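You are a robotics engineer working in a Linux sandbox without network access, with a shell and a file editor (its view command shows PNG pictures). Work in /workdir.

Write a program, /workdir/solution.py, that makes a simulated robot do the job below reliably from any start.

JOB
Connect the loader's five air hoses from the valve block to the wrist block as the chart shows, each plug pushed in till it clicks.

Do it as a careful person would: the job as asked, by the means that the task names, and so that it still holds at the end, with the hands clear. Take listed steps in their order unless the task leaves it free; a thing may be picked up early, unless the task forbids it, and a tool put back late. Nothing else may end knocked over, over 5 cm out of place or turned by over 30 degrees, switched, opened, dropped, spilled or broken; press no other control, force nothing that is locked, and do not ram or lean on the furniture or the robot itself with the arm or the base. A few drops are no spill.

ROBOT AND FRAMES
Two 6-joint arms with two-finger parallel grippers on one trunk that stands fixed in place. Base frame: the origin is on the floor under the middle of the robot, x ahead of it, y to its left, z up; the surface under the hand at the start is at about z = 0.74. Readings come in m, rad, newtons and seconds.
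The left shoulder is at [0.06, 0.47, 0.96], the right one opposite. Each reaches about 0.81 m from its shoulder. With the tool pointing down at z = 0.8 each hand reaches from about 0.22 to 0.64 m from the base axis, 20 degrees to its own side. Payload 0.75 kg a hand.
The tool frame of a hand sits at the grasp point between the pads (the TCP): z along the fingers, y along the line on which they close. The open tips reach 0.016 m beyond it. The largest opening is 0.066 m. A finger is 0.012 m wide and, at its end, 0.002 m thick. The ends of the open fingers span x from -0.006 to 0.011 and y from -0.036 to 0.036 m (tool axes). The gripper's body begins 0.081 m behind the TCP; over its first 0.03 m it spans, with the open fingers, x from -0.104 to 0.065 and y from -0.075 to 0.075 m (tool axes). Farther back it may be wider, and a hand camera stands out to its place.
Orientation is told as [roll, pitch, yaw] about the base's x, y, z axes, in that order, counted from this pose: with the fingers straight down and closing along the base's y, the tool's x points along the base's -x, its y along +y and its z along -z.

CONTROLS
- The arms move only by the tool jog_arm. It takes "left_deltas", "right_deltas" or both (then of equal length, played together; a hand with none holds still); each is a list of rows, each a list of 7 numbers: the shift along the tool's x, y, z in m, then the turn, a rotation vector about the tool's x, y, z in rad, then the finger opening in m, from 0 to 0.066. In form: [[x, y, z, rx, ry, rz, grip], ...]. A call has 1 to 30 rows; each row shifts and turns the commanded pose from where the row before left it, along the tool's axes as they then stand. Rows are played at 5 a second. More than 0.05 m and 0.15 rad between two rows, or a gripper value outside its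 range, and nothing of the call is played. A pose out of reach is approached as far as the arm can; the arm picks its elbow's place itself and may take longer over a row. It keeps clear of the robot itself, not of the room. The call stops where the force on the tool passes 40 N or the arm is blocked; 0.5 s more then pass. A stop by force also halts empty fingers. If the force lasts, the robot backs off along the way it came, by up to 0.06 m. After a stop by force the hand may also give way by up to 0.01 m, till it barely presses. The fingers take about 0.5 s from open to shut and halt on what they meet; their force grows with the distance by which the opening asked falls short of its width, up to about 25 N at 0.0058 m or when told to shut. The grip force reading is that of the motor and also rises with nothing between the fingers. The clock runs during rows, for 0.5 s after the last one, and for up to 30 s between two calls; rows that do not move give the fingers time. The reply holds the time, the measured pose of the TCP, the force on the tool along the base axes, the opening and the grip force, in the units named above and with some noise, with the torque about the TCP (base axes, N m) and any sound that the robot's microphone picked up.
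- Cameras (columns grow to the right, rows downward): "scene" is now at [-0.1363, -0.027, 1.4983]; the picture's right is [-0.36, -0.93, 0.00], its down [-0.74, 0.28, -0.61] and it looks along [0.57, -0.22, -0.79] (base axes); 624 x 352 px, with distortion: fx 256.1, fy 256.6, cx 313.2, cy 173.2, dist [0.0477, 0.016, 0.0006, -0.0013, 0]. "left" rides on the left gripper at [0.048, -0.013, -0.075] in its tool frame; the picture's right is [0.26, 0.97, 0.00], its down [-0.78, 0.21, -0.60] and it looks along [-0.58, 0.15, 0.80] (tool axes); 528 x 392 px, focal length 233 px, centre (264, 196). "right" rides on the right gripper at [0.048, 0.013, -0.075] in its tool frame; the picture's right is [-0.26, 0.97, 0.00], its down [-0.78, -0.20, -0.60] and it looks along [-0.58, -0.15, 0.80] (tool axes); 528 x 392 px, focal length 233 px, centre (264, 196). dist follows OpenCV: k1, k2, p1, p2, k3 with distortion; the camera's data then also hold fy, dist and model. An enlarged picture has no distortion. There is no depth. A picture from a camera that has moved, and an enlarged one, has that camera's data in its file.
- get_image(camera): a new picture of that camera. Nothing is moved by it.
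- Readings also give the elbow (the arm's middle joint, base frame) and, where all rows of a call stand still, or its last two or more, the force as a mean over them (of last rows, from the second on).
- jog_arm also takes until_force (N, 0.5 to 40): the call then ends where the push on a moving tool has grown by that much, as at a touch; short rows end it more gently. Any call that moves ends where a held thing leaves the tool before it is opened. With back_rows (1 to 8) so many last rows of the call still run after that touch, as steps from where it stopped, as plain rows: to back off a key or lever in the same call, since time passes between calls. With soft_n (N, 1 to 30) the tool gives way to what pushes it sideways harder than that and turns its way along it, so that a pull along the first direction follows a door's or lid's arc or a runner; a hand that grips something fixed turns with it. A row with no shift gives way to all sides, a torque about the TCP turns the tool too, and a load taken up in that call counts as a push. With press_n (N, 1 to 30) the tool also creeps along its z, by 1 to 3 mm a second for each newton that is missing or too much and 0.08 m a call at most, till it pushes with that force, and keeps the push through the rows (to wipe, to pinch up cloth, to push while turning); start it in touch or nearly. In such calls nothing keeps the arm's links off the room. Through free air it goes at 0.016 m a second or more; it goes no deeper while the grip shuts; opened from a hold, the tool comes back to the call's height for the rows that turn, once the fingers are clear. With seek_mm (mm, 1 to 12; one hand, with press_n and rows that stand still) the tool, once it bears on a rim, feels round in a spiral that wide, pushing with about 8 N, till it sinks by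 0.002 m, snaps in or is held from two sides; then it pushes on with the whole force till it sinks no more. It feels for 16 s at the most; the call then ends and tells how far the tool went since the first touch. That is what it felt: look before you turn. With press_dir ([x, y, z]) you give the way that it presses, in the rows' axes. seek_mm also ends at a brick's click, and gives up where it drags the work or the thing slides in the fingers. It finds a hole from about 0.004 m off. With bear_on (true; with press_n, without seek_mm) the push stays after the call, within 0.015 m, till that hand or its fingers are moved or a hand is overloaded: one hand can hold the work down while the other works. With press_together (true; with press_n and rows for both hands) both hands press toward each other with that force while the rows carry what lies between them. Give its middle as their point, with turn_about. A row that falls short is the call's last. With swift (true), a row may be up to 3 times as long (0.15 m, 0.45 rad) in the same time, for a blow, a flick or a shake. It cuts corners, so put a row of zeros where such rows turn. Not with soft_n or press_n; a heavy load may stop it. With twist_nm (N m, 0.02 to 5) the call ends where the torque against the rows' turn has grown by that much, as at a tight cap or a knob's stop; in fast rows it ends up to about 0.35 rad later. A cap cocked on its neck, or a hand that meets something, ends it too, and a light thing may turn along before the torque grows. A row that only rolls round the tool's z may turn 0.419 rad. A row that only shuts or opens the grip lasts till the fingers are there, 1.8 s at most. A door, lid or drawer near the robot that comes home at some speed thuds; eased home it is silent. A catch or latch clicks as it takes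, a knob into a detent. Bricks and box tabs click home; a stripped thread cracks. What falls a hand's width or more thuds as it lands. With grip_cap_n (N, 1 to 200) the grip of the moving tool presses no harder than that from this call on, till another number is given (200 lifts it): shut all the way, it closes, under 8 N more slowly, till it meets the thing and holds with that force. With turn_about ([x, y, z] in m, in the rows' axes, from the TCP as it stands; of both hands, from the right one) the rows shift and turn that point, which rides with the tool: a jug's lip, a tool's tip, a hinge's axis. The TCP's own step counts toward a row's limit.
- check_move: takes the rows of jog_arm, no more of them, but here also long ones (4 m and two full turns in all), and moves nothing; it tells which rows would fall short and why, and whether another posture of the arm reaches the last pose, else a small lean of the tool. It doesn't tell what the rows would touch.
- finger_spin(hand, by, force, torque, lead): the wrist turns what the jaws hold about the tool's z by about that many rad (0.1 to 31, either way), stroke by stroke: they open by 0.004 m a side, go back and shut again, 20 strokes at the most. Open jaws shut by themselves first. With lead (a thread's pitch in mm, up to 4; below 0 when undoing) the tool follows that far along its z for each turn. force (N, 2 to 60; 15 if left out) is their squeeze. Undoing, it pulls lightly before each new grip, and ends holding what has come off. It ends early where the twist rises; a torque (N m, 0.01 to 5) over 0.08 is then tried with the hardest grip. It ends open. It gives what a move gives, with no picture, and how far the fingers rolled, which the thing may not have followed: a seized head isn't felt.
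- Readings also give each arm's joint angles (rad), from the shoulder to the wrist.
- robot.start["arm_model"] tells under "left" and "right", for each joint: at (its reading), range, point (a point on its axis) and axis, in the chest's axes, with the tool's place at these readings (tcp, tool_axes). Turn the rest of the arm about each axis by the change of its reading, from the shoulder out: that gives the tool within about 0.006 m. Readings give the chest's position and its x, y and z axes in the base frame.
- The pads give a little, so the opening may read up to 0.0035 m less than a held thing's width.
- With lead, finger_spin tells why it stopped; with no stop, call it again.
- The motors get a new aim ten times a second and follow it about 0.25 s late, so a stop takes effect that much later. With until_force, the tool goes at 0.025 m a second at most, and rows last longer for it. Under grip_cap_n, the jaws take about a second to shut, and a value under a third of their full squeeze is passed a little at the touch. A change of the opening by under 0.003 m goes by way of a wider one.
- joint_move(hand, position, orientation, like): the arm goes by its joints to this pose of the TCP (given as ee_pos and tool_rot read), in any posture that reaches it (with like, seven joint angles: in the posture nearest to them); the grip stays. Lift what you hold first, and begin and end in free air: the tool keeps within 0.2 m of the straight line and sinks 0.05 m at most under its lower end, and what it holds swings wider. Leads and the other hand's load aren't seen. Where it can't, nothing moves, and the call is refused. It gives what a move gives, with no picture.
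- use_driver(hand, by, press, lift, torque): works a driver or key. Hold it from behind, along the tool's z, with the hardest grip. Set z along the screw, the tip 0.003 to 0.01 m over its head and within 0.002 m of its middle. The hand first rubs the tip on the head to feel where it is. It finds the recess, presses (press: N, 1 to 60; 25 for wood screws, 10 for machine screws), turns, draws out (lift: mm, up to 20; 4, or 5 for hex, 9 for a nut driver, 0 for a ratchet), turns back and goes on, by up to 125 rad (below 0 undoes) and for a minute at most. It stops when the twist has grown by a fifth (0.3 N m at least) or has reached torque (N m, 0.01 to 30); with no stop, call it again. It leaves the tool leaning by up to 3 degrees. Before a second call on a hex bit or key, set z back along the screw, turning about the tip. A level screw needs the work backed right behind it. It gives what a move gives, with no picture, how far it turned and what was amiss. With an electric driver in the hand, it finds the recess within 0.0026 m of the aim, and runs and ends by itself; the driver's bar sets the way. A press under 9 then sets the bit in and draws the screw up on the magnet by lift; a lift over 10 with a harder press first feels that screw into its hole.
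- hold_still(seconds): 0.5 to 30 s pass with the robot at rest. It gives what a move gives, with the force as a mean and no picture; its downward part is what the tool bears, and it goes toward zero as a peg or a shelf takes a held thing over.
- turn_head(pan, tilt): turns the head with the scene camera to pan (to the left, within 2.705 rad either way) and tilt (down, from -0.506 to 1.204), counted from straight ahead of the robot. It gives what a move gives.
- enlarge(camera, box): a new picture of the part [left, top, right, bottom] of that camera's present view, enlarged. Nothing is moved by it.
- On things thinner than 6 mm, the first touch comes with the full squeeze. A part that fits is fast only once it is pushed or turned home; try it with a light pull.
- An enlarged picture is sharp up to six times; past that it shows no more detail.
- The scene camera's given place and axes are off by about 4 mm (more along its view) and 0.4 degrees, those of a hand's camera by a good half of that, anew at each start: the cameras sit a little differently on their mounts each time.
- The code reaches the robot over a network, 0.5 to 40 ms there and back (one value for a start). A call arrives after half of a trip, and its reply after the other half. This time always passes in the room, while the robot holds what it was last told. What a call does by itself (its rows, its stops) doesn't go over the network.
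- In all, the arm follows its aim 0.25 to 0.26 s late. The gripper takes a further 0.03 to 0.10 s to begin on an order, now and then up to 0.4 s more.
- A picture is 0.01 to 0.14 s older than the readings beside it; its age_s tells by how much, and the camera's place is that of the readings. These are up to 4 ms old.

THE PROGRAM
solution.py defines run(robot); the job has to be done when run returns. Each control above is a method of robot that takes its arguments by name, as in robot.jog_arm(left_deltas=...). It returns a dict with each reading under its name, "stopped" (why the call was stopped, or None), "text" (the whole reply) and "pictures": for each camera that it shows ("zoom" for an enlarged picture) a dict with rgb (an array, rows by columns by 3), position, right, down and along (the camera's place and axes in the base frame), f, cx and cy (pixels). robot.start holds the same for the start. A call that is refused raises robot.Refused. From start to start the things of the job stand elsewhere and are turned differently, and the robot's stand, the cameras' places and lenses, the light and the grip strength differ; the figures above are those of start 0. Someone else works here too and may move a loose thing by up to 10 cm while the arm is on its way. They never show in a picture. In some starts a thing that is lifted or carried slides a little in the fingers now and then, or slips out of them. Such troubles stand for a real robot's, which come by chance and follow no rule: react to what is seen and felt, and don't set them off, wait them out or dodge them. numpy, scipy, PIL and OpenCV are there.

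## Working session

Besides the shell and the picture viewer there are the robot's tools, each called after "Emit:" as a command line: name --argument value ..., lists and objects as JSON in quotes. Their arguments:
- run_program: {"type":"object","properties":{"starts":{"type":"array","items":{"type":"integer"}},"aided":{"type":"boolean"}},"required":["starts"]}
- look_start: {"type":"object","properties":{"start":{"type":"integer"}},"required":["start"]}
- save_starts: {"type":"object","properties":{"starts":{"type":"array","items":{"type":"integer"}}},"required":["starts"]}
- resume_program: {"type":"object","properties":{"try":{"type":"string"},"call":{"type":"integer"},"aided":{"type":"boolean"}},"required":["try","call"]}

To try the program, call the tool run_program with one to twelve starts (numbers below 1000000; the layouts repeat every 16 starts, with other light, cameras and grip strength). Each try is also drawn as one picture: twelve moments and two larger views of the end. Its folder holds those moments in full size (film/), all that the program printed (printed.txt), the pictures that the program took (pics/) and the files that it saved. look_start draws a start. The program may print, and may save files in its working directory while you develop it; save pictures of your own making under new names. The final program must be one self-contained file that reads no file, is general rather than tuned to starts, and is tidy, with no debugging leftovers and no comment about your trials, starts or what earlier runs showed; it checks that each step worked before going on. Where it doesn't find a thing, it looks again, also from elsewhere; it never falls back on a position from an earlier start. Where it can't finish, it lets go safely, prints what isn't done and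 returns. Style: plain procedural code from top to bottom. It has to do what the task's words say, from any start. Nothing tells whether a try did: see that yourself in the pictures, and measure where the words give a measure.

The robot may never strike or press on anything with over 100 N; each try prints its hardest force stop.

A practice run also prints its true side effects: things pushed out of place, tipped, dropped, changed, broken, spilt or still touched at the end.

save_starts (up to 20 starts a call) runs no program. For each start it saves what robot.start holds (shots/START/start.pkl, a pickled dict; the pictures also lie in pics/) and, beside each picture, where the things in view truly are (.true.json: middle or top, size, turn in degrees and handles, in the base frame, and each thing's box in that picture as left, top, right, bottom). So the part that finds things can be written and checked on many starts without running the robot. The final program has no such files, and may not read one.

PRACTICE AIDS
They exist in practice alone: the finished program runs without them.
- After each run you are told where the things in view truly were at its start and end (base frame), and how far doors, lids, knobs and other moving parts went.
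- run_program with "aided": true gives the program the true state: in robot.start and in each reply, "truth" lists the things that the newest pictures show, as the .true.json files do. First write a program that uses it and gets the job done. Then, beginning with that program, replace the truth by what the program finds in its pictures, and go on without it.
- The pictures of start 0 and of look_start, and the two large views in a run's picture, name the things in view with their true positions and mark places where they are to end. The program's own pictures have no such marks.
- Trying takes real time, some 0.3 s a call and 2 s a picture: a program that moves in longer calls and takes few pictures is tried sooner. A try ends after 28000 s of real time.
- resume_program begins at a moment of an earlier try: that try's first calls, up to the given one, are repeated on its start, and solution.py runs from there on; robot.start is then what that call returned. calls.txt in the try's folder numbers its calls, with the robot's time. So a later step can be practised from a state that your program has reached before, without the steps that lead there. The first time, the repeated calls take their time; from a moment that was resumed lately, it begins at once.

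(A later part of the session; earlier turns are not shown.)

```bash
cd /workdir; cat src/p1_vision.py
```

```text
"""Connect the loader's five air hoses from the valve block to the wrist block as the chart shows.

A plug's frame has x along its nose and its origin in the middle of its hexagon. A block's frame has x into its
ports and its origin at the mouth of the middle port. Lengths are in m, angles in rad, forces in N.
"""
from collections import Counter
from itertools import combinations

import cv2
import numpy as np
from scipy.optimize import least_squares, linear_sum_assignment
from scipy.spatial.transform import Rotation

UP = np.array([0.0, 0.0, 1.0])
TOOL_DOWN = np.diag([-1.0, 1.0, -1.0])
HANDS = ('left', 'right')
BLOCK_NAMES = ('valve', 'wrist')
COLOURS = ('blue', 'red', 'yellow', 'green', 'white')
ENDS = {(colour, side) for colour in COLOURS for side in (0, 1)}

TABLE_Z = 0.74
PORT_Z = 0.785
PORT_PITCH = 0.044
BLOCK_TOP = 0.0355
RING_RADIUS = 0.00896
FACE_RES = 0.0005

HEX_RADIUS = 0.00852
HEX_HALF = 0.0133
NOSE_RADIUS = 0.00335
NOSE_TIP = 0.0259
FERRULE_RADII = (0.0053, 0.00435)
FERRULE_END = -0.0206
HOME_DEPTH = NOSE_TIP - HEX_HALF
HOSE_RADIUS = 0.003
HOSE_LENGTH = 0.42
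LYING_Z = TABLE_Z + 0.0076

JOINTS = [0, 1, 3, 4, 5, 6]
JOINT_STIFFNESS = np.array([77.0, 240.0, 210.0, 46.0, 95.0, 30.0])
FULL_STRETCH = 0.59
WIDE_OPEN = 0.066
FINGER_TIP = 0.016
USUAL_HOLD = np.array([-0.003, 0, 0.015])
HOVER = 0.055
PITCHES = np.radians([26, 20, 14])
LANDINGS = {0: 0.02, 0.012: 0.021, -0.012: 0.021, 0.032: 0.011, -0.026: 0.014, 0.042: 0.011, -0.04: 0.012}
HARDEST_PUSH = 24
MOST_MISSES = 3
MOST_ROUNDS = 50


# ---------------------------------------------------------------- geometry and pictures

def unit(vector):
    return np.asarray(vector, float) / np.linalg.norm(vector)


def rotation(vector):
    return cv2.Rodrigues(np.asarray(vector, float))[0]


def rotation_vector(matrix):
    skew = np.array([matrix[2, 1] - matrix[1, 2], matrix[0, 2] - matrix[2, 0], matrix[1, 0] - matrix[0, 1]]) / 2
    return skew if np.linalg.norm(skew) < 1e-3 and np.trace(matrix) > 0 else cv2.Rodrigues(matrix)[0].ravel()


def frame_along(axis, roll=0.0):
    """A frame with x along the axis and y level, then rolled about x."""
    side = unit(np.cross(UP, axis))
    return np.c_[unit(axis), side, np.cross(unit(axis), side)] @ rotation([roll, 0, 0])


def project(view, points):
    rays = np.asarray(points) - view['position']
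    depth = np.maximum(rays @ view['along'], 1e-3)
    return np.stack([view['f'] * (rays @ view['right']) / depth + view['cx'],
                     view['f'] * (rays @ view['down']) / depth + view['cy']], -1)


def corrected(view, error, pivot):
    """The view with its camera turned about the pivot by error[3:] and shifted by error[:3]."""
    turn = rotation(error[3:])
    axes = {name: turn @ view[name] for name in ('right', 'down', 'along')}
    return {**view, **axes, 'position': pivot + turn @ (view['position'] - pivot) + error[:3]}


def rectify(view, origin, across, down, width, height, res):
    """The picture on a plane: pixel (i, j) shows the point origin + res * (i * across + j * down)."""
    lens = np.array([[view['f'], 0, view['cx'] - 0.5], [0, view['f'], view['cy'] - 0.5], [0, 0, 1]])
    axes = np.array([view['right'], view['down'], view['along']])
    mapping = lens @ axes @ np.c_[across * res, down * res, origin - view['position']]
    return cv2.warpPerspective(view['rgb'].astype(np.float32), mapping, (width, height),
                               flags=cv2.INTER_LINEAR | cv2.WARP_INVERSE_MAP)


def sample(image, pixels):
    """Values at a grid of (column, row) places."""
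    return cv2.remap(image, pixels.astype(np.float32), None, cv2.INTER_LINEAR)


def blur(image, sigma):
    return cv2.GaussianBlur(image, (0, 0), sigma)


def ramp(value, zero, one):
    return np.clip((value - zero) / (one - zero), 0, 1)


def vertex(before, at, after):
    """Where the parabola through three neighbouring values has its top."""
    return np.clip(0.5 * (before - after) / np.minimum(before - 2 * at + after, -1e-9), -1, 1)


def peak(score):
    """Column, row and height of the highest point; the height is -1 where that lies on the border."""
    j, i = np.unravel_index(score.argmax(), score.shape)
    if 0 < i < score.shape[1] - 1 and 0 < j < score.shape[0] - 1:
        return i + vertex(*score[j, i - 1:i + 2]), j + vertex(*score[j - 1:j + 2, i]), float(score[j, i])
    return i, j, -1.0


def mat_colour(view):
    """Log colour of the green mat, which every other colour is judged against; None if too little of it shows."""
    logs = np.log(blur(view['rgb'].astype(np.float32), 1.5)[::3, ::3].reshape(-1, 3) + 4)
    tint = (logs[:, 0] + logs[:, 2]) / 2 - logs[:, 1]
    mat = logs[(tint > -0.42) & (tint < -0.09) & (logs[:, 1] > np.log(45)) & (np.abs(logs[:, 0] - logs[:, 2]) < 0.45)]
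    if len(mat) < 200:
        return None
    return (np.median(mat - mat[:, 1:2], 0) + np.median(mat[:, 1])).astype(np.float32)


def colour_maps(image, mat):
    """How far each pixel is of each hose colour, of brass and of the mat, from 0 to 1."""
    logs = np.log(image + 4) - mat
    red, blue = logs[..., 0] - logs[..., 1], logs[..., 2] - logs[..., 1]
    lit = ramp(logs.max(-1), -1.6, -1.2)
    warm = ramp(red, 0.08, 0.2) * ramp(red, 0.8, 0.6) * lit
    return {'blue': ramp(blue - red, 0.35, 0.75) * ramp(blue, 0.15, 0.4) * lit,
            'red': ramp(red, 0.6, 0.95) * lit,
            'yellow': warm * ramp(blue, -0.5, -0.85),
            'green': ramp(red, -0.17, -0.36) * ramp(blue, -0.08, -0.25) * lit,
            'white': ramp(red, 0.06, 0.15) * ramp(np.hypot(red - 0.21, blue - 0.08), 0.25, 0.15)
            * ramp(logs[..., 1], -0.55, -0.2),
            'brass': warm * ramp(blue, -0.05, -0.2) * ramp(blue, -1.0, -0.7),
            'mat': ramp(np.hypot(red, blue), 0.2, 0.12) * lit}


# ---------------------------------------------------------------- the blocks

def brassiness(image):
    image = image + 12
    return np.log(np.minimum(image[..., 0], 1.3 * image[..., 1]) / image[..., 2])


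def ring_score(image, res):
    """Correlation of a rectified face with a port's brass ring."""
    steps = np.arange(-int(0.015 / res), int(0.015 / res) + 1) * res
    radius = np.hypot(*np.meshgrid(steps, steps))
    inside = (radius > 0.005) & (radius < 0.0145)
    ring = np.exp(-0.5 * ((radius - RING_RADIUS) / 0.0013) ** 2)
    ring = unit((ring - ring[inside].mean()) * inside).astype(np.float32)
    disc = (inside / inside.sum()).astype(np.float32)
    brass = brassiness(image)
    spread = np.maximum(cv2.filter2D(brass * brass, -1, disc) - cv2.filter2D(brass, -1, disc) ** 2, 0)
    return cv2.filter2D(brass, -1, ring) / np.sqrt((spread + 0.03 ** 2) * inside.sum())


def find_port_rows(view, middle):
    """The two best rows of five rings around a point, from left to right, as (score, centre, yaw)."""
    res, found, rows = 0.001, [], []
    for yaw in np.radians(np.arange(-12, 12.1, 1.5)):
        ahead, left, _ = rotation(UP * yaw).T
        origin = np.r_[middle[:2], PORT_Z] + 0.2 * ahead + 0.5 * left
        rings = cv2.dilate(ring_score(rectify(view, origin, -left, -ahead, 1000, 400, res), res), np.ones((3, 3)))
        five = np.array([np.roll(rings, round(k * PORT_PITCH / res), 1) for k in range(-2, 3)])
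        score = (five.mean(0) + five.min(0)) / 2
        for _ in range(3):
            j, i = np.unravel_index(score.argmax(), score.shape)
            found.append((score[j, i], origin - res * (i * left + j * ahead), yaw))
            score[:, max(0, i - 200):i + 200] = -1
    for row in sorted(found, key=lambda row: -row[0]):
        if all(np.linalg.norm(row[1] - other[1]) > 0.2 for other in rows):
            rows.append(row)
    return sorted(rows[:2], key=lambda row: -row[1][1])


def block_faces(block):
    """The planes of the front and of the top, as rectify takes them."""
    ahead, left, _ = block['frame'].T
    corner = block['centre'] + 0.14 * left
    return [(corner + 0.06 * UP, -left, -UP, 560, 240, FACE_RES),
            (corner + 0.07 * ahead + BLOCK_TOP * UP, -left, -ahead, 560, 180, FACE_RES)]


def texture(image):
    grey = np.log(image[..., :2].mean(2) + 20)
    return blur(grey, 1.2) - blur(grey, 5)


def measure_block(view, centre, yaw):
    """A block's frame from its five rings, with patches of its lettering to know it by; None without the rings."""
    places = np.arange(2, -3, -1)
    for _ in range(3):
        left, rings, scores = rotation(UP * yaw)[:, 1], [], []
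        for place in places:
            origin = centre + left * (place * PORT_PITCH + 0.025) + UP * 0.025
            i, j, score = peak(ring_score(rectify(view, origin, -left, -UP, 101, 101, FACE_RES), FACE_RES)[34:67, 34:67])
            ray = origin - FACE_RES * ((i + 34) * left + (j + 34) * UP) - view['position']
            rings.append(view['position'] + ray * (PORT_Z - view['position'][2]) / ray[2])
            scores.append(score)
        centre, step = np.mean(rings, 0), places @ np.array(rings) / 10
        yaw = np.arctan2(-step[0], step[1])
        view = {**view, 'position': centre + (view['position'] - centre) * PORT_PITCH / np.linalg.norm(step)}
    note('block', centre, np.degrees(yaw), np.array(scores), np.linalg.norm(step))
    if min(scores) < 0.4 or abs(np.linalg.norm(step) - PORT_PITCH) > 0.0005:
        return None
    block = {'centre': centre, 'frame': rotation(UP * yaw), 'patches': []}
    columns = 280 - 88 * places
    front = ([(i, 120, 26, 26) for i in columns] + [(i + d, 76, 22, 18) for i in columns for d in (-14, 14)]
             + [(i, 170, 24, 16) for i in 280 + 36 * places])
    top = [(i + d, 112, 22, 22) for i in columns for d in (-14, 14)] + [(i, 66, 26, 18) for i in 280 + 40 * places]
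    pictures = [rectify(view, *face) for face in block_faces(block)]
    for picture, boxes in zip(pictures, (front, top)):
        fine = texture(picture)
        block['patches'].append([(i, j, fine[j - h:j + h + 1, i - w:i + w + 1].copy()) for i, j, w, h in boxes])
    block['labels'] = [lettering(pictures[1][86:136, i - 44:i + 45]) for i in columns]
    return block


def port_place(block, port):
    return block['centre'] + block['frame'][:, 1] * (2 - port) * PORT_PITCH


def mouth_of(cell, end):
    """The mouth of the port that the chart gives for an end."""
    return port_place(cell['blocks'][end[1]], cell['chart'][end[0]][end[1]])


def match_patches(view, block, reach):
    """Pairs of a point on the block and the pixel where the view shows it."""
    pairs = []
    for face, patches in zip(block_faces(block), block['patches']):
        origin, across, down = face[:3]
        fine = np.pad(texture(rectify(view, *face)), reach)
        for i, j, patch in patches:
            h, w = patch.shape[0] // 2, patch.shape[1] // 2
            window = fine[j - h:j + h + 1 + 2 * reach, i - w:i + w + 1 + 2 * reach]
            di, dj, score = peak(cv2.matchTemplate(window, patch, cv2.TM_CCOEFF_NORMED))
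            if score > 0.6:
                point = origin + FACE_RES * (i * across + j * down)
                pairs.append((point, project(view, point + FACE_RES * ((di - reach) * across + (dj - reach) * down))))
    return pairs


def locate_hand(view, blocks, tcp):
    """The shift and turn that make a hand camera's view agree with the blocks; None if too little of them shows."""
    error = np.zeros(6)
    for reach in (40, 12, 5):
        pairs = [pair for block in blocks for pair in match_patches(corrected(view, error, tcp), block, reach)]
        if len(pairs) < 6:
            return None
        points, pixels = map(np.array, zip(*pairs))
        weights = np.linalg.norm(points - view['position'], axis=1)[:, None] / view['f'] / 0.0003

        def misfit(trial):
            misses = (project(corrected(view, trial, tcp), points) - pixels) * weights
            return np.r_[misses.ravel(), trial / np.repeat([0.01, 0.06], 3)]

        for scale in (10, 3, 1) if reach > 10 else (1,):
            error = least_squares(misfit, error, loss='cauchy', f_scale=scale, x_scale=np.repeat([0.001, 0.01], 3)).x
    agreeing = np.sum(np.hypot(*misfit(error)[:-6].reshape(-1, 2).T) < 3)
    note('locate', error[:3] * 1e3, np.degrees(error[3:]), agreeing)
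    return error if agreeing >= 9 else None


# ---------------------------------------------------------------- the chart

def lettering(image):
    """The shape of the word or digit in a picture, light or dark, as a unit vector."""
    grey = image.mean(2)
    ink = np.abs(grey - np.median(grey))
    _, parts, boxes, _ = cv2.connectedComponentsWithStats((ink > 0.45 * np.percentile(ink, 98)).astype(np.uint8))
    letters = [k for k, (_, top, _, height, _) in enumerate(boxes) if 0 < top < len(ink) - height and height > 10]
    if not letters:
        return np.zeros(48 * 20)
    i, j, w, h = cv2.boundingRect(np.isin(parts, letters).astype(np.uint8))
    shape = blur(cv2.resize(ink[j:j + h, i:i + w], (48, 20), interpolation=cv2.INTER_AREA), 1.0).ravel()
    return unit(shape - shape.mean())


def find_bars(image, mat):
    """Left and right end of the chart's bar of each colour but white, in pixels; None if one is missing."""
    maps, bars = colour_maps(image, mat), {}
    for colour in COLOURS[:4]:
        mask = cv2.morphologyEx((maps[colour] > 0.5).astype(np.uint8), cv2.MORPH_CLOSE, np.ones((1, 9)))
        outlines = [cv2.convexHull(outline) for outline in cv2.findContours(mask, cv2.RETR_EXTERNAL, 1)[0]]
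        for outline in sorted(outlines, key=cv2.contourArea, reverse=True):
            sides = sorted(cv2.minAreaRect(outline)[1])
            if sides[0] > 6 and 4 < sides[1] / sides[0] < 14 and cv2.contourArea(outline) > 0.8 * np.prod(sides):
                pixels = np.argwhere(cv2.fillConvexPoly(np.zeros_like(mask), outline, 1))[:, ::-1]
                middle = pixels.mean(0)
                along = np.linalg.eigh(np.cov(pixels.T))[1][:, 1]
                half = np.sqrt(3) * np.std(pixels @ along) * along * np.sign(along[0])
                bars[colour] = np.array([middle - half, middle + half])
                break
    return bars if len(bars) == 4 else None


def read_chart(view, mat, blocks, middle):
    """For each colour, its port on the valve block and on the wrist block; None if the chart can't be read."""
    left = blocks[0]['frame'][:, 1]
    image = rectify(view, middle + 0.3 * left + 0.2 * UP, -left, -UP, 800, 530, 0.00075)
    bars = find_bars(image, mat)
    if bars is None:
        return None
    order = sorted(bars, key=lambda colour: bars[colour][:, 1].mean())
    ends = np.concatenate([bars[colour] for colour in order])
    readings = []
    for white in range(5):
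        upright = np.array([(x, 75 + 50 * row) for row in range(5) if row != white for x in (100, 400)], float)
        mapping = cv2.findHomography(ends, upright)[0]
        if mapping is None or np.abs(cv2.perspectiveTransform(ends[None], mapping) - upright).max() > 5:
            continue
        sheet = cv2.warpPerspective(image, mapping, (560, 350))
        likeness, ports = 0, []
        for block, columns in zip(blocks, (slice(25, 92), slice(410, 555))):
            words = [lettering(sheet[50 + 50 * row:100 + 50 * row, columns]) for row in range(5)]
            match = np.array(words) @ np.array(block['labels']).T
            rows, chosen = linear_sum_assignment(-match)
            likeness += match[rows, chosen].mean() / 2
            ports.append(chosen.tolist())
            note('chart', white, match[rows, chosen], np.sort(match, 1)[:, -2])
        readings.append((likeness, dict(zip(order[:white] + ['white'] + order[white:], zip(*ports)))))
    likeness, chart = max(readings, key=lambda reading: reading[0], default=(0, None))
    return chart if likeness > 0.6 else None
```

```bash
cd /workdir; cat src/p2_plugs.py; cat tmp/o.sh tmp/n.sh
```

```text
# ---------------------------------------------------------------- plugs and rings

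def table_maps(views, mat, middle, size):
    """Colour maps of a patch of the table from above, a pixel a mm with columns along x and rows along y.

    Under (colour, 'gap') is each point's distance from the nearest thing of that colour.
    """
    origin = np.r_[middle[:2] - np.array(size) / 2, LYING_Z]
    width, height = (round(1000 * side) for side in size)
    image = np.max([rectify(view, origin, *np.eye(3)[:2], width, height, 0.001) for view in views], 0)
    maps = {**colour_maps(blur(image, 0.6), mat), 'origin': origin[:2]}
    for colour in COLOURS:
        solid = cv2.morphologyEx((maps[colour] > 0.5).astype(np.uint8), cv2.MORPH_OPEN, np.ones((3, 3)))
        maps[colour, 'gap'] = np.minimum(cv2.distanceTransform(1 - solid, cv2.DIST_L2, 5), 100) / 1000
    return maps


def values_at(maps, name, centres, headings=0.0, along=0, across=0):
    """A map's values at the points (along, across), in mm, from each centre with its heading; a row for each."""
    x, y = [grid.ravel() / 1000 for grid in np.meshgrid(along, across)]
    cos, sin = np.cos(np.atleast_1d(headings))[:, None], np.sin(np.atleast_1d(headings))[:, None]
    points = np.atleast_2d(centres)[:, None, :2] + np.stack([cos * x - sin * y, sin * x + cos * y], -1)
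    return sample(maps[name], 1000 * (points - maps['origin']))


def cover(maps, name, centres, headings, along, across):
    return values_at(maps, name, centres, headings, along, across).mean(1)


def find_plugs(maps, colour):
    """The plugs of a colour that lie on the table: thick bars with brass at both ends and a hose behind."""
    thick = blur(maps[colour], 5) - blur(maps[colour], 15)
    tops = (thick > 0.36) & (thick == cv2.dilate(thick, np.ones((15, 15))))
    shifts = np.arange(-0.006, 0.0061, 0.001)
    dx, dy, headings = [grid.ravel() for grid in np.meshgrid(shifts, shifts, np.radians(np.arange(0, 360, 4)))]
    plugs = []
    for j, i in sorted(np.argwhere(tops), key=lambda top: -thick[tuple(top)])[:8]:
        centres = maps['origin'] + np.array([i, j]) / 1000 + np.c_[dx, dy]
        body = cover(maps, colour, centres, headings, (-11, -6, 0, 6, 11), (-6, -2, 2, 6))
        around = (cover(maps, colour, centres, headings, (-10, 0, 10), (-12, 12))
                  + cover(maps, colour, centres, headings, (-18, 18), (-8, 8))) / 2
        ferrule = cover(maps, 'brass', centres, headings, (-19, -17), (-2, 0, 2))
        nose = cover(maps, 'brass', centres, headings, (19, 22), (-1, 1))
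        hose = (cover(maps, colour, centres, headings, (-26, -29, -32, -36), (-1, 1))
                - cover(maps, colour, centres, headings, (29, 32, 36), (-1, 1)))
        score = 0.5 * body - 0.4 * around + 0.15 * ferrule + 0.1 * nose + 0.25 * hose
        k = score.argmax()
        if score[k] < 0.55 or body[k] < 0.55 or ferrule[k] + nose[k] < 0.5 or hose[k] < 0.2:
            continue
        plugs.append({'colour': colour, 'centre': np.r_[centres[k], LYING_Z], 'frame': rotation(UP * headings[k]),
                      'score': score[k]})
    return sorted(plugs, key=lambda plug: -plug['score'])[:2]


def find_hose(maps, colour):
    """Points along a hose, its heading at each, and how far each lies from the hoses of other colours."""
    thin = blur(maps[colour], 1.5) - blur(maps[colour], 6)
    centres = maps['origin'] + np.argwhere(thin[::2, ::2] > 0.4)[:1000, ::-1] * 0.002
    if len(centres) == 0:
        return np.zeros((0, 3)), np.zeros(0), np.zeros(0)
    turns = np.radians(np.arange(0, 180, 6))
    fits = np.array([cover(maps, colour, centres, turn, (-14, -9, -4, 0, 4, 9, 14), (-1.5, 0, 1.5))
                     - cover(maps, colour, centres, turn, (-9, 0, 9), (-9, -6, 6, 9)) for turn in turns])
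    centres, headings = centres[fits.max(0) > 0.85], turns[fits.argmax(0)][fits.max(0) > 0.85]
    if len(centres) == 0:
        return np.zeros((0, 3)), np.zeros(0), np.zeros(0)
    gaps = np.min([values_at(maps, (other, 'gap'), centres, headings, (-6, 0, 6)).min(1)
                   for other in COLOURS if other != colour], 0)
    return np.c_[centres, np.full(len(centres), LYING_Z)], headings, gaps


def plug_edges(eye):
    """Points on the edges of a plug that show from the eye, and the edges' directions, in the plug's frame."""
    ahead, angles = np.array([1.0, 0, 0]), np.arange(6) * np.pi / 3
    corners = HEX_RADIUS * np.c_[np.zeros(6), np.cos(angles), np.sin(angles)]
    normals = np.c_[np.zeros(6), np.cos(angles + np.pi / 6), np.sin(angles + np.pi / 6)]
    flat = HEX_RADIUS * np.cos(np.pi / 6)
    facing, end, side = normals @ eye > flat, HEX_HALF * ahead, unit(np.cross(ahead, eye))
    dome = (NOSE_TIP - NOSE_RADIUS) * ahead
    lines = [(corners[k] - end, corners[k] + end, 10) for k in range(6) if facing[k] or facing[k - 1]]
    for sign in (-1, 1):
        lines += [(corners[k] + sign * end, corners[k - 5] + sign * end, 5)
                  for k in range(6) if facing[k] or sign * eye[0] > HEX_HALF]
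        lines.append((end + sign * NOSE_RADIUS * side, dome + sign * NOSE_RADIUS * side, 5))
        lines.append((sign * FERRULE_RADII[0] * side - end, sign * FERRULE_RADII[1] * side + FERRULE_END * ahead, 4))
    edges = [(a + (b - a) * (k + 1) / (count + 1), unit(b - a)) for a, b, count in lines for k in range(count)]
    forward = unit(np.cross(eye - dome, side))
    for centre, radius, out in ((dome, NOSE_RADIUS, forward * np.sign(forward[0])),
                                (-end, FERRULE_RADII[0], np.cross(side, ahead))):
        edges += [(centre + radius * (out * np.cos(t) + side * np.sin(t)), side * np.cos(t) - out * np.sin(t))
                  for t in np.linspace(-1.3, 1.3, 9)]
    points, directions = map(np.array, zip(*edges))
    rays = (eye - points) / np.linalg.norm(eye - points, axis=1)[:, None]
    sight = points[:, None] + rays[:, None] * np.arange(0.001, 0.04, 0.001)[:, None]
    x, radius = sight[..., 0], np.hypot(sight[..., 1], sight[..., 2])
    in_body = (np.abs(x) < HEX_HALF) & ((sight @ normals.T).max(2) < flat - 0.0001)
    in_rear = (x < -HEX_HALF) & (radius < np.where(x > FERRULE_END, FERRULE_RADII[1] - 0.0002, HOSE_RADIUS + 0.0005))
    in_nose = (x > HEX_HALF) & (x < NOSE_TIP - 0.001) & (radius < NOSE_RADIUS - 0.0006)
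    shown = ~(in_body | in_rear | in_nose).any(1)
    return points[shown], directions[shown]


def outline(view, centre, frame):
    """A plug's edge points in its own frame, their pixels and normals in the view, and the pixels in a mm."""
    points, directions = plug_edges(frame.T @ (view['position'] - centre))
    pixels = project(view, centre + points @ frame.T)
    along = project(view, centre + (points + 1e-4 * directions) @ frame.T) - pixels
    normals = along[:, ::-1] * [1, -1] / np.linalg.norm(along, axis=1)[:, None]
    return points, pixels, normals, 0.001 * view['f'] / ((centre - view['position']) @ view['along'])


def picture_slopes(view, sigma):
    """How the log of each colour changes along the columns and along the rows."""
    logs = blur(np.log(view['rgb'].astype(np.float32) + 20), sigma)
    return [cv2.Sobel(logs, -1, *order, scale=1 / 8) for order in ((1, 0), (0, 1))]


def edge_strength(slopes, places, normals):
    """From 0 to 1, how sharply the picture changes along each normal, at a row of places for each."""
    change = sum(sample(slopes[k], places - 0.5) * normals[:, k, None, None] for k in (0, 1))
    return 1 - 0.04 / (np.linalg.norm(change, axis=2) + 0.04)


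def slide_to_edges(view, slopes, centre, frame):
    """The centre, up to 6 mm across the view, at which a plug's outline covers the most edges."""
    _, pixels, normals, pixels_per_mm = outline(view, centre, frame)
    steps = np.arange(-6, 6.1, 0.4)
    shifts = np.stack(np.meshgrid(steps, steps), -1).reshape(-1, 2)
    right, down = shifts[edge_strength(slopes, pixels[:, None] + shifts * pixels_per_mm, normals).mean(0).argmax()]
    return centre + 0.001 * (right * view['right'] + down * view['down'])


def snap_to_edges(view, slopes, centre, frame, widths):
    """Move a plug's outline onto the picture's edges, seeking them within widths (mm); gives (score, centre, frame)."""
    drift, doubt = np.zeros(6), np.array([0.01, 0.01, 0.01, 0.5, 0.12, 0.12])
    for width in widths:
        points, pixels, normals, pixels_per_mm = outline(view, centre, frame)
        offsets = np.linspace(-2.5, 2.5, 41) * width
        edge = edge_strength(slopes, pixels[:, None] + normals[:, None] * offsets[:, None] * pixels_per_mm, normals)
        before, at, after = edge[:, :-2], edge[:, 1:-1], edge[:, 2:]
        tops = at * (at >= before) * (at >= after)
        weights = tops * np.exp(-0.5 * (offsets[1:-1] / width) ** 2)
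        best = np.arange(len(points)), weights.argmax(1)
        gaps = offsets[1:-1][best[1]] + (offsets[1] - offsets[0]) * vertex(before[best], at[best], after[best])
        motions = [*np.eye(3), *np.cross(np.eye(3)[:, None], points)]
        effect = np.array([((project(view, centre + (points + 1e-5 * motion) @ frame.T) - pixels) * normals).sum(1)
                           for motion in motions]).T / (1e-5 * pixels_per_mm)
        step, noise = np.zeros(6), max(0.6 * width, 0.24)
        for _ in range(4):
            trusted = effect.T * weights[best] / (noise ** 2 + (gaps - effect @ step) ** 2)
            step = np.linalg.solve(trusted @ effect + np.diag(doubt ** -2), trusted @ gaps - drift / doubt ** 2)
        drift += step
        centre, frame = centre + frame @ step[:3], frame @ rotation(step[3:])
    return np.mean(tops[best] * np.exp(-0.5 * ((gaps - effect @ step) / 0.2) ** 2)), centre, frame


def fit_plug(view, guesses):
    """The plug's pose that fits the picture best, from guesses of (centre, axis), as (score, centre, frame)."""
    soft, sharp = picture_slopes(view, 1.8), picture_slopes(view, 1.0)
    starts = [(centre, frame_along(axis, roll)) for centre, axis in guesses for roll in np.radians(range(0, 60, 10))]
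    rough = [snap_to_edges(view, sharp, slide_to_edges(view, soft, centre, frame), frame, (1.0, 0.7, 0.5))
             for centre, frame in starts]
    rough.sort(key=lambda fit: -fit[0])
    fine = [snap_to_edges(view, sharp, centre, frame, (0.7, 0.5, 0.35, 0.25)) for _, centre, frame in rough[:3]]
    return max(fine, key=lambda fit: fit[0])


def standing_out(view, block, mouth):
    """How far the plug in a port stands out from where it is when fully home."""
    ahead, left, _ = block['frame'].T
    slopes, centre, scores = picture_slopes(view, 0.8), mouth - HEX_HALF * ahead, []
    outs, asides = [grid.ravel() for grid in np.meshgrid(np.arange(-0.002, 0.011, 0.0002), np.linspace(-0.001, 0.001, 7))]
    for roll in np.radians(range(0, 60, 6)):
        frame = frame_along(ahead, roll)
        points, _, normals, _ = outline(view, centre, frame)
        outside = points[:, 0] < HEX_HALF + 1e-4
        places = (centre + points[outside] @ frame.T)[:, None] - outs[:, None] * ahead + asides[:, None] * left
        scores.append(edge_strength(slopes, project(view, places), normals[outside]).mean(0))
    return outs[np.max(scores, 0).argmax()]


def fit_ring(view, block, mouth):
    """Where the view puts the ring that should lie around the mouth; None if too little of it shows."""
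    left, res, radius = block['frame'][:, 1], 0.0002, RING_RADIUS
    brass = blur(brassiness(rectify(view, mouth + 0.025 * (left + UP), -left, -UP, 251, 251, res)), 1.2)
    angles = np.radians(np.arange(0, 360, 5))
    spokes = np.c_[np.cos(angles), np.sin(angles)]

    def ridge(centres):
        inner, on, outer = [sample(brass, 125 + (centres[:, None] + (radius + offset) * spokes) / res)
                            for offset in (-0.0024, 0, 0.0024)]
        return on - np.maximum(inner, outer)

    steps = np.arange(-0.011, 0.0111, 0.0005)
    centres = np.stack(np.meshgrid(steps, steps), -1).reshape(-1, 2)
    centre = centres[np.clip(ridge(centres), 0, 0.3).sum(1).argmax()]
    radii = radius + np.linspace(-0.0026, 0.0026, 27)
    for _ in range(3):
        heights = ridge(centre[None])[0]
        shown = heights > max(0.06, 0.45 * np.percentile(heights, 85))
        if shown.sum() < 16:
            note('ring hidden', shown.sum())
            return None
        profiles = sample(brass, 125 + (centre + radii[:, None] * spokes[shown, None]) / res)
        mass = np.maximum(profiles - (profiles[:, 13] - 0.6 * heights[shown])[:, None], 0)
        gaps, effect = mass @ radii / mass.sum(1) - radius, np.c_[spokes[shown], np.full(shown.sum(), radius)]
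        step = least_squares(lambda trial: np.r_[(effect @ trial - gaps) / 0.0002, trial[2] / 0.01], np.zeros(3),
                             loss='soft_l1', x_scale=[0.001, 0.001, 0.1]).x
        centre = centre + step[:2]
    note('ring', centre * 1e3, 'size', step[2], 'arc', shown.sum(), 'height', np.median(heights[shown]), 'rms', 1e3 * np.std(effect @ step - gaps))
    return view['position'] + (mouth - centre[0] * left - centre[1] * UP - view['position']) / (1 + step[2])
#!/bin/bash
# overview of runs
for r in "$@"; do echo "=== $r"; grep -E "after|STOP|pull|again|pinch|HEARD [^s]|Trace|Error" /workdir/runs/$r/notes.txt | sed -e "s/== after //; s/[(',)]//g; s/ seated [0-9.]*/ ok/; s/the commanded.*//" | cut -c1-110 | tr '\n' ';' | fold -w 2000; echo; done
#!/bin/bash
# notes of RUN from call A to call B
awk -v a=$2 -v b=$3 '{ if (match($0,/^\[[0-9]+\]/)) n=substr($0,2,RLENGTH-2)+0; if (n>=a && n<=b) print }' /workdir/runs/$1/notes.txt | sed 's/np.float32//g' | grep -v -E "${4:-locate}" | cut -c1-${5:-150}
```

Emit:
run_program --starts '[7,12,13,15,10,1]' --aided true

```text
start 7: the program ran to its end; ended at 519 s after 507 calls; force stops 0; side effects: none; picture: runs/024_start7/film.png
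truly, at the start (base frame, m): green air hose middle [0.23, -0.129, 0.744]; green hose plug middle [0.248, -0.36, 0.748], turned 111.0 degrees; blue air hose middle [0.282, -0.105, 0.744]; blue hose plug middle [0.274, 0.126, 0.748], turned 94.0 degrees; blue hose plug middle [0.289, -0.336, 0.748], turned 97.0 degrees; white air hose middle [0.32, -0.176, 0.744]; white hose plug middle [0.316, 0.055, 0.748], turned 69.0 degrees; white hose plug middle [0.323, -0.407, 0.748], turned 107.0 degrees; red air hose middle [0.47, -0.195, 0.743]; red hose plug middle [0.478, 0.036, 0.748], turned 32.0 degrees; red hose plug middle [0.462, -0.426, 0.748], turned 125.0 degrees; yellow air hose middle [0.421, -0.131, 0.743]; yellow hose plug middle [0.421, 0.1, 0.748], turned 55.0 degrees; yellow hose plug middle [0.42, -0.362, 0.748], turned 140.0 degrees; new cartridge middle [0.385, -0.6, 0.77], turned 90.0 degrees; hose chart middle [0.73, -0.089, 0.873], turned -93.0 degrees
truly, at the end (base frame, m): green air hose middle [0.416, -0.226, 0.775]; green hose plug middle [0.504, -0.064, 0.785], turned -90.0 degrees; green hose plug middle [0.504, -0.388, 0.785], turned -91.0 degrees; blue air hose middle [0.416, -0.094, 0.774]; blue hose plug middle [0.504, 0.068, 0.785], turned 88.0 degrees; blue hose plug middle [0.504, -0.256, 0.785], turned 90.0 degrees; white air hose middle [0.391, -0.206, 0.763]; white hose plug middle [0.504, -0.108, 0.785], turned -89.0 degrees; white hose plug middle [0.504, -0.3, 0.785], turned 96.0 degrees; red air hose middle [0.397, -0.095, 0.761]; red hose plug middle [0.504, 0.024, 0.785], turned 91.0 degrees; red hose plug middle [0.504, -0.212, 0.785], turned 91.0 degrees; yellow air hose middle [0.418, -0.181, 0.768]; yellow hose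 plug middle [0.504, -0.02, 0.785], turned 90.0 degrees; yellow hose plug middle [0.504, -0.344, 0.784], turned 97.0 degrees; new cartridge middle [0.385, -0.6, 0.77], turned 90.0 degrees
calls 507 real 855 seated 10 failed 0 stops 0

start 12: the program ran to its end; ended at 531 s after 502 calls; force stops 0; side effects: none; picture: runs/024_start12/film.png
truly, at the start (base frame, m): green air hose middle [0.387, -0.136, 0.746]; green hose plug middle [0.459, 0.082, 0.748], turned -114.0 degrees; green hose plug middle [0.333, -0.36, 0.748], turned 151.0 degrees; blue air hose middle [0.244, -0.013, 0.744]; blue hose plug middle [0.221, 0.217, 0.748], turned 98.0 degrees; blue hose plug middle [0.266, -0.243, 0.748], turned 100.0 degrees; white air hose middle [0.321, -0.01, 0.744]; white hose plug middle [0.318, 0.221, 0.748], turned 88.0 degrees; white hose plug middle [0.323, -0.241, 0.748], turned 99.0 degrees; red air hose middle [0.352, 0.053, 0.744]; red hose plug middle [0.36, 0.283, 0.748], turned 63.0 degrees; red hose plug middle [0.309, -0.173, 0.748], turned -106.0 degrees; yellow air hose middle [0.423, -0.055, 0.744]; yellow hose plug middle [0.448, 0.173, 0.748], turned 167.0 degrees; yellow hose plug middle [0.396, -0.283, 0.748], turned 147.0 degrees; new cartridge middle [0.385, -0.45, 0.77], turned 90.0 degrees
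truly, at the end (base frame, m): green air hose middle [0.42, -0.082, 0.767]; green hose plug middle [0.504, 0.086, 0.785], turned -90.0 degrees; green hose plug middle [0.504, -0.238, 0.785], turned 97.0 degrees; blue air hose middle [0.415, 0.055, 0.773]; blue hose plug middle [0.504, 0.218, 0.785], turned -87.0 degrees; blue hose plug middle [0.504, -0.106, 0.785], turned 131.0 degrees; white air hose middle [0.391, -0.054, 0.763]; white hose plug middle [0.504, 0.042, 0.785], turned 30.0 degrees; white hose plug middle [0.504, -0.15, 0.785], turned -125.0 degrees; red air hose middle [0.396, 0.055, 0.761]; red hose plug middle [0.504, 0.174, 0.785], turned -1.0 degrees; red hose plug middle [0.504, -0.062, 0.785], turned 91.0 degrees; yellow air hose middle [0.43, -0.03, 0.767]; yellow hose plug middle [0.503, 0.131, 0.785], turned 90.0 degrees; yellow hose plug middle [0.504, -0.194, 0.785], turned 90.0 degrees; clamp nut middle [0.415, -0.59, 0.87], turned -90.0 degrees
calls 502 real 917 seated 10 failed 0 stops 0

start 13: the program ran to its end; ended at 639 s after 650 calls; force stops 0; side effects: none; picture: runs/024_start13/film.png
truly, at the start (base frame, m): green hose plug middle [0.208, -0.261, 0.748], turned 108.0 degrees; blue air hose middle [0.261, -0.047, 0.744]; blue hose plug middle [0.252, 0.184, 0.748], turned 94.0 degrees; blue hose plug middle [0.269, -0.278, 0.748], turned 97.0 degrees; white air hose middle [0.317, -0.103, 0.744]; white hose plug middle [0.305, 0.128, 0.748], turned 72.0 degrees; white hose plug middle [0.329, -0.334, 0.748], turned 109.0 degrees; red air hose middle [0.436, -0.156, 0.743]; red hose plug middle [0.451, 0.075, 0.748], turned 30.0 degrees; red hose plug middle [0.42, -0.386, 0.748], turned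 123.0 degrees; yellow air hose middle [0.349, -0.036, 0.743]; yellow hose plug middle [0.309, 0.192, 0.748], turned 65.0 degrees; yellow hose plug middle [0.389, -0.263, 0.748], turned 150.0 degrees; new cartridge middle [0.385, -0.5, 0.77], turned 90.0 degrees
truly, at the end (base frame, m): green air hose middle [0.415, -0.128, 0.777]; green hose plug middle [0.504, 0.036, 0.785], turned -89.0 degrees; green hose plug middle [0.504, -0.288, 0.785], turned -90.0 degrees; blue air hose middle [0.415, 0.005, 0.774]; blue hose plug middle [0.504, 0.168, 0.785], turned -89.0 degrees; blue hose plug middle [0.504, -0.156, 0.785], turned 92.0 degrees; white air hose middle [0.39, -0.106, 0.765]; white hose plug middle [0.504, -0.008, 0.785], turned -89.0 degrees; white hose plug middle [0.504, -0.2, 0.785], turned 90.0 degrees; red air hose middle [0.397, 0.006, 0.761]; red hose plug middle [0.504, 0.124, 0.785], turned 89.0 degrees; red hose plug middle [0.504, -0.112, 0.785], turned 93.0 degrees; yellow air hose middle [0.416, -0.082, 0.768]; yellow hose plug middle [0.504, 0.08, 0.785], turned -87.0 degrees; yellow hose plug middle [0.504, -0.244, 0.785], turned -91.0 degrees; clamp nut middle [0.415, -0.64, 0.87], turned -90.0 degrees
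calls 650 real 1040 seated 10 failed 1 stops 0

start 15: the program ran to its end; ended at 548 s after 538 calls; force stops 0; side effects: none; picture: runs/024_start15/film.png
truly, at the start (base frame, m): green air hose middle [0.223, -0.065, 0.744]; green hose plug middle [0.231, 0.166, 0.748], turned 67.0 degrees; blue air hose middle [0.275, -0.092, 0.744]; blue hose plug middle [0.275, 0.139, 0.748], turned 92.0 degrees; blue hose plug middle [0.274, -0.323, 0.748], turned 95.0 degrees; white air hose middle [0.323, -0.048, 0.744]; white hose plug middle [0.313, 0.182, 0.748], turned 71.0 degrees; white hose plug middle [0.333, -0.279, 0.748], turned 109.0 degrees; red air hose middle [0.462, -0.121, 0.743]; red hose plug middle [0.469, 0.11, 0.748], turned 33.0 degrees; red hose plug middle [0.455, -0.351, 0.748], turned 125.0 degrees; yellow air hose middle [0.415, -0.097, 0.743]; yellow hose plug middle [0.411, 0.134, 0.748], turned 56.0 degrees; yellow hose plug middle [0.419, -0.328, 0.748], turned 141.0 degrees; new cartridge middle [0.385, -0.5, 0.77], turned 90.0 degrees; hose chart middle [0.74, -0.064, 0.873], turned -86.0 degrees
truly, at the end (base frame, m): green air hose middle [0.415, -0.126, 0.776]; green hose plug middle [0.504, 0.036, 0.785], turned -90.0 degrees; green hose plug middle [0.504, -0.288, 0.785], turned -90.0 degrees; blue air hose middle [0.416, 0.006, 0.774]; blue hose plug middle [0.504, 0.168, 0.785], turned -93.0 degrees; blue hose plug middle [0.504, -0.156, 0.785], turned 91.0 degrees; white air hose middle [0.391, -0.104, 0.763]; white hose plug middle [0.504, -0.007, 0.785], turned -92.0 degrees; white hose plug middle [0.504, -0.2, 0.784], turned 100.0 degrees; red air hose middle [0.397, 0.006, 0.762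]; red hose plug middle [0.504, 0.124, 0.785], turned -106.0 degrees; red hose plug middle [0.504, -0.112, 0.785], turned 91.0 degrees; yellow air hose middle [0.417, -0.082, 0.768]; yellow hose plug middle [0.504, 0.08, 0.785], turned -83.0 degrees; yellow hose plug middle [0.504, -0.244, 0.785], turned 100.0 degrees; new cartridge middle [0.385, -0.5, 0.77], turned 90.0 degrees
calls 538 real 929 seated 10 failed 1 stops 0

start 10: the program ran to its end; ended at 566 s after 530 calls; force stops 0; side effects: none; picture: runs/024_start10/film.png
truly, at the start (base frame, m): green air hose middle [0.297, -0.149, 0.743]; green hose plug middle [0.23, 0.072, 0.748], turned 57.0 degrees; green hose plug middle [0.356, -0.371, 0.748], turned 43.0 degrees; blue air hose middle [0.255, -0.079, 0.745]; blue hose plug middle [0.275, 0.151, 0.748], turned 6.0 degrees; blue hose plug middle [0.242, -0.309, 0.748], turned 171.0 degrees; white air hose middle [0.316, -0.078, 0.745]; white hose plug middle [0.325, 0.153, 0.748], turned 35.0 degrees; white hose plug middle [0.291, -0.307, 0.748], turned -124.0 degrees; red air hose middle [0.448, -0.168, 0.743]; red hose plug middle [0.478, 0.061, 0.748], turned 27.0 degrees; red hose plug middle [0.418, -0.397, 0.748], turned 119.0 degrees; yellow air hose middle [0.412, -0.077, 0.743]; yellow hose plug middle [0.461, 0.149, 0.748], turned 39.0 degrees; yellow hose plug middle [0.362, -0.302, 0.748], turned 129.0 degrees
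truly, at the end (base frame, m): green air hose middle [0.414, -0.127, 0.77]; green hose plug middle [0.504, 0.036, 0.785], turned -88.0 degrees; green hose plug middle [0.504, -0.288, 0.785], turned 93.0 degrees; blue air hose middle [0.416, 0.007, 0.771]; blue hose plug middle [0.504, 0.168, 0.785], turned -90.0 degrees; blue hose plug middle [0.504, -0.156, 0.785], turned -91.0 degrees; white air hose middle [0.404, -0.079, 0.766]; white hose plug middle [0.503, -0.007, 0.785], turned -95.0 degrees; white hose plug middle [0.504, -0.2, 0.785], turned -91.0 degrees; red air hose middle [0.398, 0.003, 0.761]; red hose plug middle [0.504, 0.124, 0.785], turned 90.0 degrees; red hose plug middle [0.504, -0.112, 0.785], turned 90.0 degrees; yellow air hose middle [0.418, -0.082, 0.767]; yellow hose plug middle [0.504, 0.08, 0.785], turned 89.0 degrees; yellow hose plug middle [0.504, -0.244, 0.785], turned 91.0 degrees; clamp nut middle [0.415, -0.64, 0.87], turned -90.0 degrees
calls 530 real 1000 seated 10 failed 0 stops 0

start 1: the program ran to its end; ended at 576 s after 559 calls; force stops 0; side effects: none; picture: runs/024_start1/film.png
truly, at the start (base frame, m): green air hose middle [0.219, -0.062, 0.744]; green hose plug middle [0.21, 0.169, 0.748], turned 71.0 degrees; green hose plug middle [0.229, -0.293, 0.748], turned 109.0 degrees; blue air hose middle [0.293, -0.007, 0.744]; blue hose plug middle [0.292, 0.225, 0.748], turned 92.0 degrees; blue hose plug middle [0.294, -0.237, 0.748], turned 95.0 degrees; white air hose middle [0.334, -0.042, 0.744]; white hose plug middle [0.331, 0.189, 0.748], turned 69.0 degrees; white hose plug middle [0.337, -0.273, 0.748], turned 107.0 degrees; red air hose middle [0.428, -0.172, 0.743];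 red hose plug middle [0.431, 0.058, 0.748], turned 73.0 degrees; red hose plug middle [0.403, -0.402, 0.748], turned 99.0 degrees; yellow air hose middle [0.467, -0.035, 0.743]; yellow hose plug middle [0.456, 0.196, 0.748], turned 81.0 degrees; yellow hose plug middle [0.477, -0.266, 0.748], turned 163.0 degrees
truly, at the end (base frame, m): green air hose middle [0.415, -0.126, 0.774]; green hose plug middle [0.504, 0.036, 0.785], turned -89.0 degrees; green hose plug middle [0.504, -0.288, 0.785], turned -91.0 degrees; blue air hose middle [0.416, 0.005, 0.773]; blue hose plug middle [0.504, 0.168, 0.785], turned -90.0 degrees; blue hose plug middle [0.504, -0.156, 0.785], turned 90.0 degrees; white air hose middle [0.391, -0.104, 0.762]; white hose plug middle [0.504, -0.008, 0.785], turned -90.0 degrees; white hose plug middle [0.504, -0.2, 0.784], turned 100.0 degrees; red air hose middle [0.402, -0.013, 0.76]; red hose plug middle [0.504, 0.124, 0.785], turned 91.0 degrees; red hose plug middle [0.504, -0.112, 0.785], turned 104.0 degrees; yellow air hose middle [0.434, -0.065, 0.761]; yellow hose plug middle [0.504, 0.08, 0.785], turned 90.0 degrees; yellow hose plug middle [0.504, -0.243, 0.784], turned -96.0 degrees; clamp nut middle [0.415, -0.64, 0.87], turned -90.0 degrees
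calls 559 real 972 seated 10 failed 0 stops 3
```

```bash
cd /workdir; cp -r src tmp/src_bak4; tmp/o.sh 024_start{7,12,13,15,10,1}; grep -c part runs/024_*/notes.txt
```

```text
=== 024_start7
[60] red 0 ok;[111] red 1 ok;[158] yellow 0 ok;[205] yellow 1 ok;[251] white 1 ok;[300] white 0 ok;[348] blue 1 ok;[398] blue 0 ok;[456] green 1 ok;[501] green 0 ok;
=== 024_start12
[61] yellow 0 ok;[107] yellow 1 ok;[151] green 1 ok;[210] green 0 ok;[256] white 1 ok;[304] white 0 ok;[352] red 0 ok;[399] red 1 ok;[444] blue 1 ok;[496] blue 0 ok;
=== 024_start13
[75] red 0 ok;[121] yellow 0 ok;[172] red 1 ok;[221] yellow 1 ok;[271] white 1 ok;[321] white 0 ok;[369] blue 1 ok;[419] blue 0 ok;[483] green 0 ok;[512] pull green 1 right array[ 0.253 -0.151  0.748] np.float641.0471975511965976 array[ 0.08 -0.02  0.  ];[525] pinched 0.0037 32.9;[527] pulled 0.0051 0.0 [ 0.4 -0.9 -4.1];[528] pulled 0.0051 0.1 [-3.8 -2.8  1.3];[529] pulled 0.0051 0.1 [-0.2  0.   2.8];[594] green 1 FAILED 581.1;[644] green 1 ok;
=== 024_start15
[57] red 1 ok;[104] yellow 0 ok;[150] red 0 ok;[196] yellow 1 ok;[242] white 1 ok;[289] white 0 ok;[334] blue 1 ok;[381] blue 0 ok;[434] green 0 ok;[486] green 1 FAILED 497.4;[532] green 1 ok;
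=== 024_start10
[63] red 0 ok;[119] yellow 0 ok;[128] again red 0 0.4575 [ 1.914 -1.395 -1.607];[195] red 1 ok;[242] yellow 1 ok;[287] green 1 ok;[336] green 0 ok;[383] white 0 ok;[428] white 1 ok;[478] blue 0 ok;[524] blue 1 ok;
=== 024_start1
[60] red 0 ok;[108] red 1 ok;[154] yellow 0 ok;[200] yellow 1 ok;[247] white 1 ok;[296] white 0 ok;[362] blue 1 ok;[410] blue 0 ok;[475] green 1 ok;[503] STOP left None [left hand out of reach approached as far as the arm can: row 3 row 3: the arm is stretch;[504] STOP left None [left hand out of reach approached as far as the arm can: row 1 row 1: joint 2 5 at its e;[530] STOP left stopped in row 3 left hand: the arm was blocked; ;[553] green 0 ok;
runs/024_start1/notes.txt:0
runs/024_start10/notes.txt:1
runs/024_start12/notes.txt:1
runs/024_start13/notes.txt:1
runs/024_start15/notes.txt:0
runs/024_start7/notes.txt:0
```

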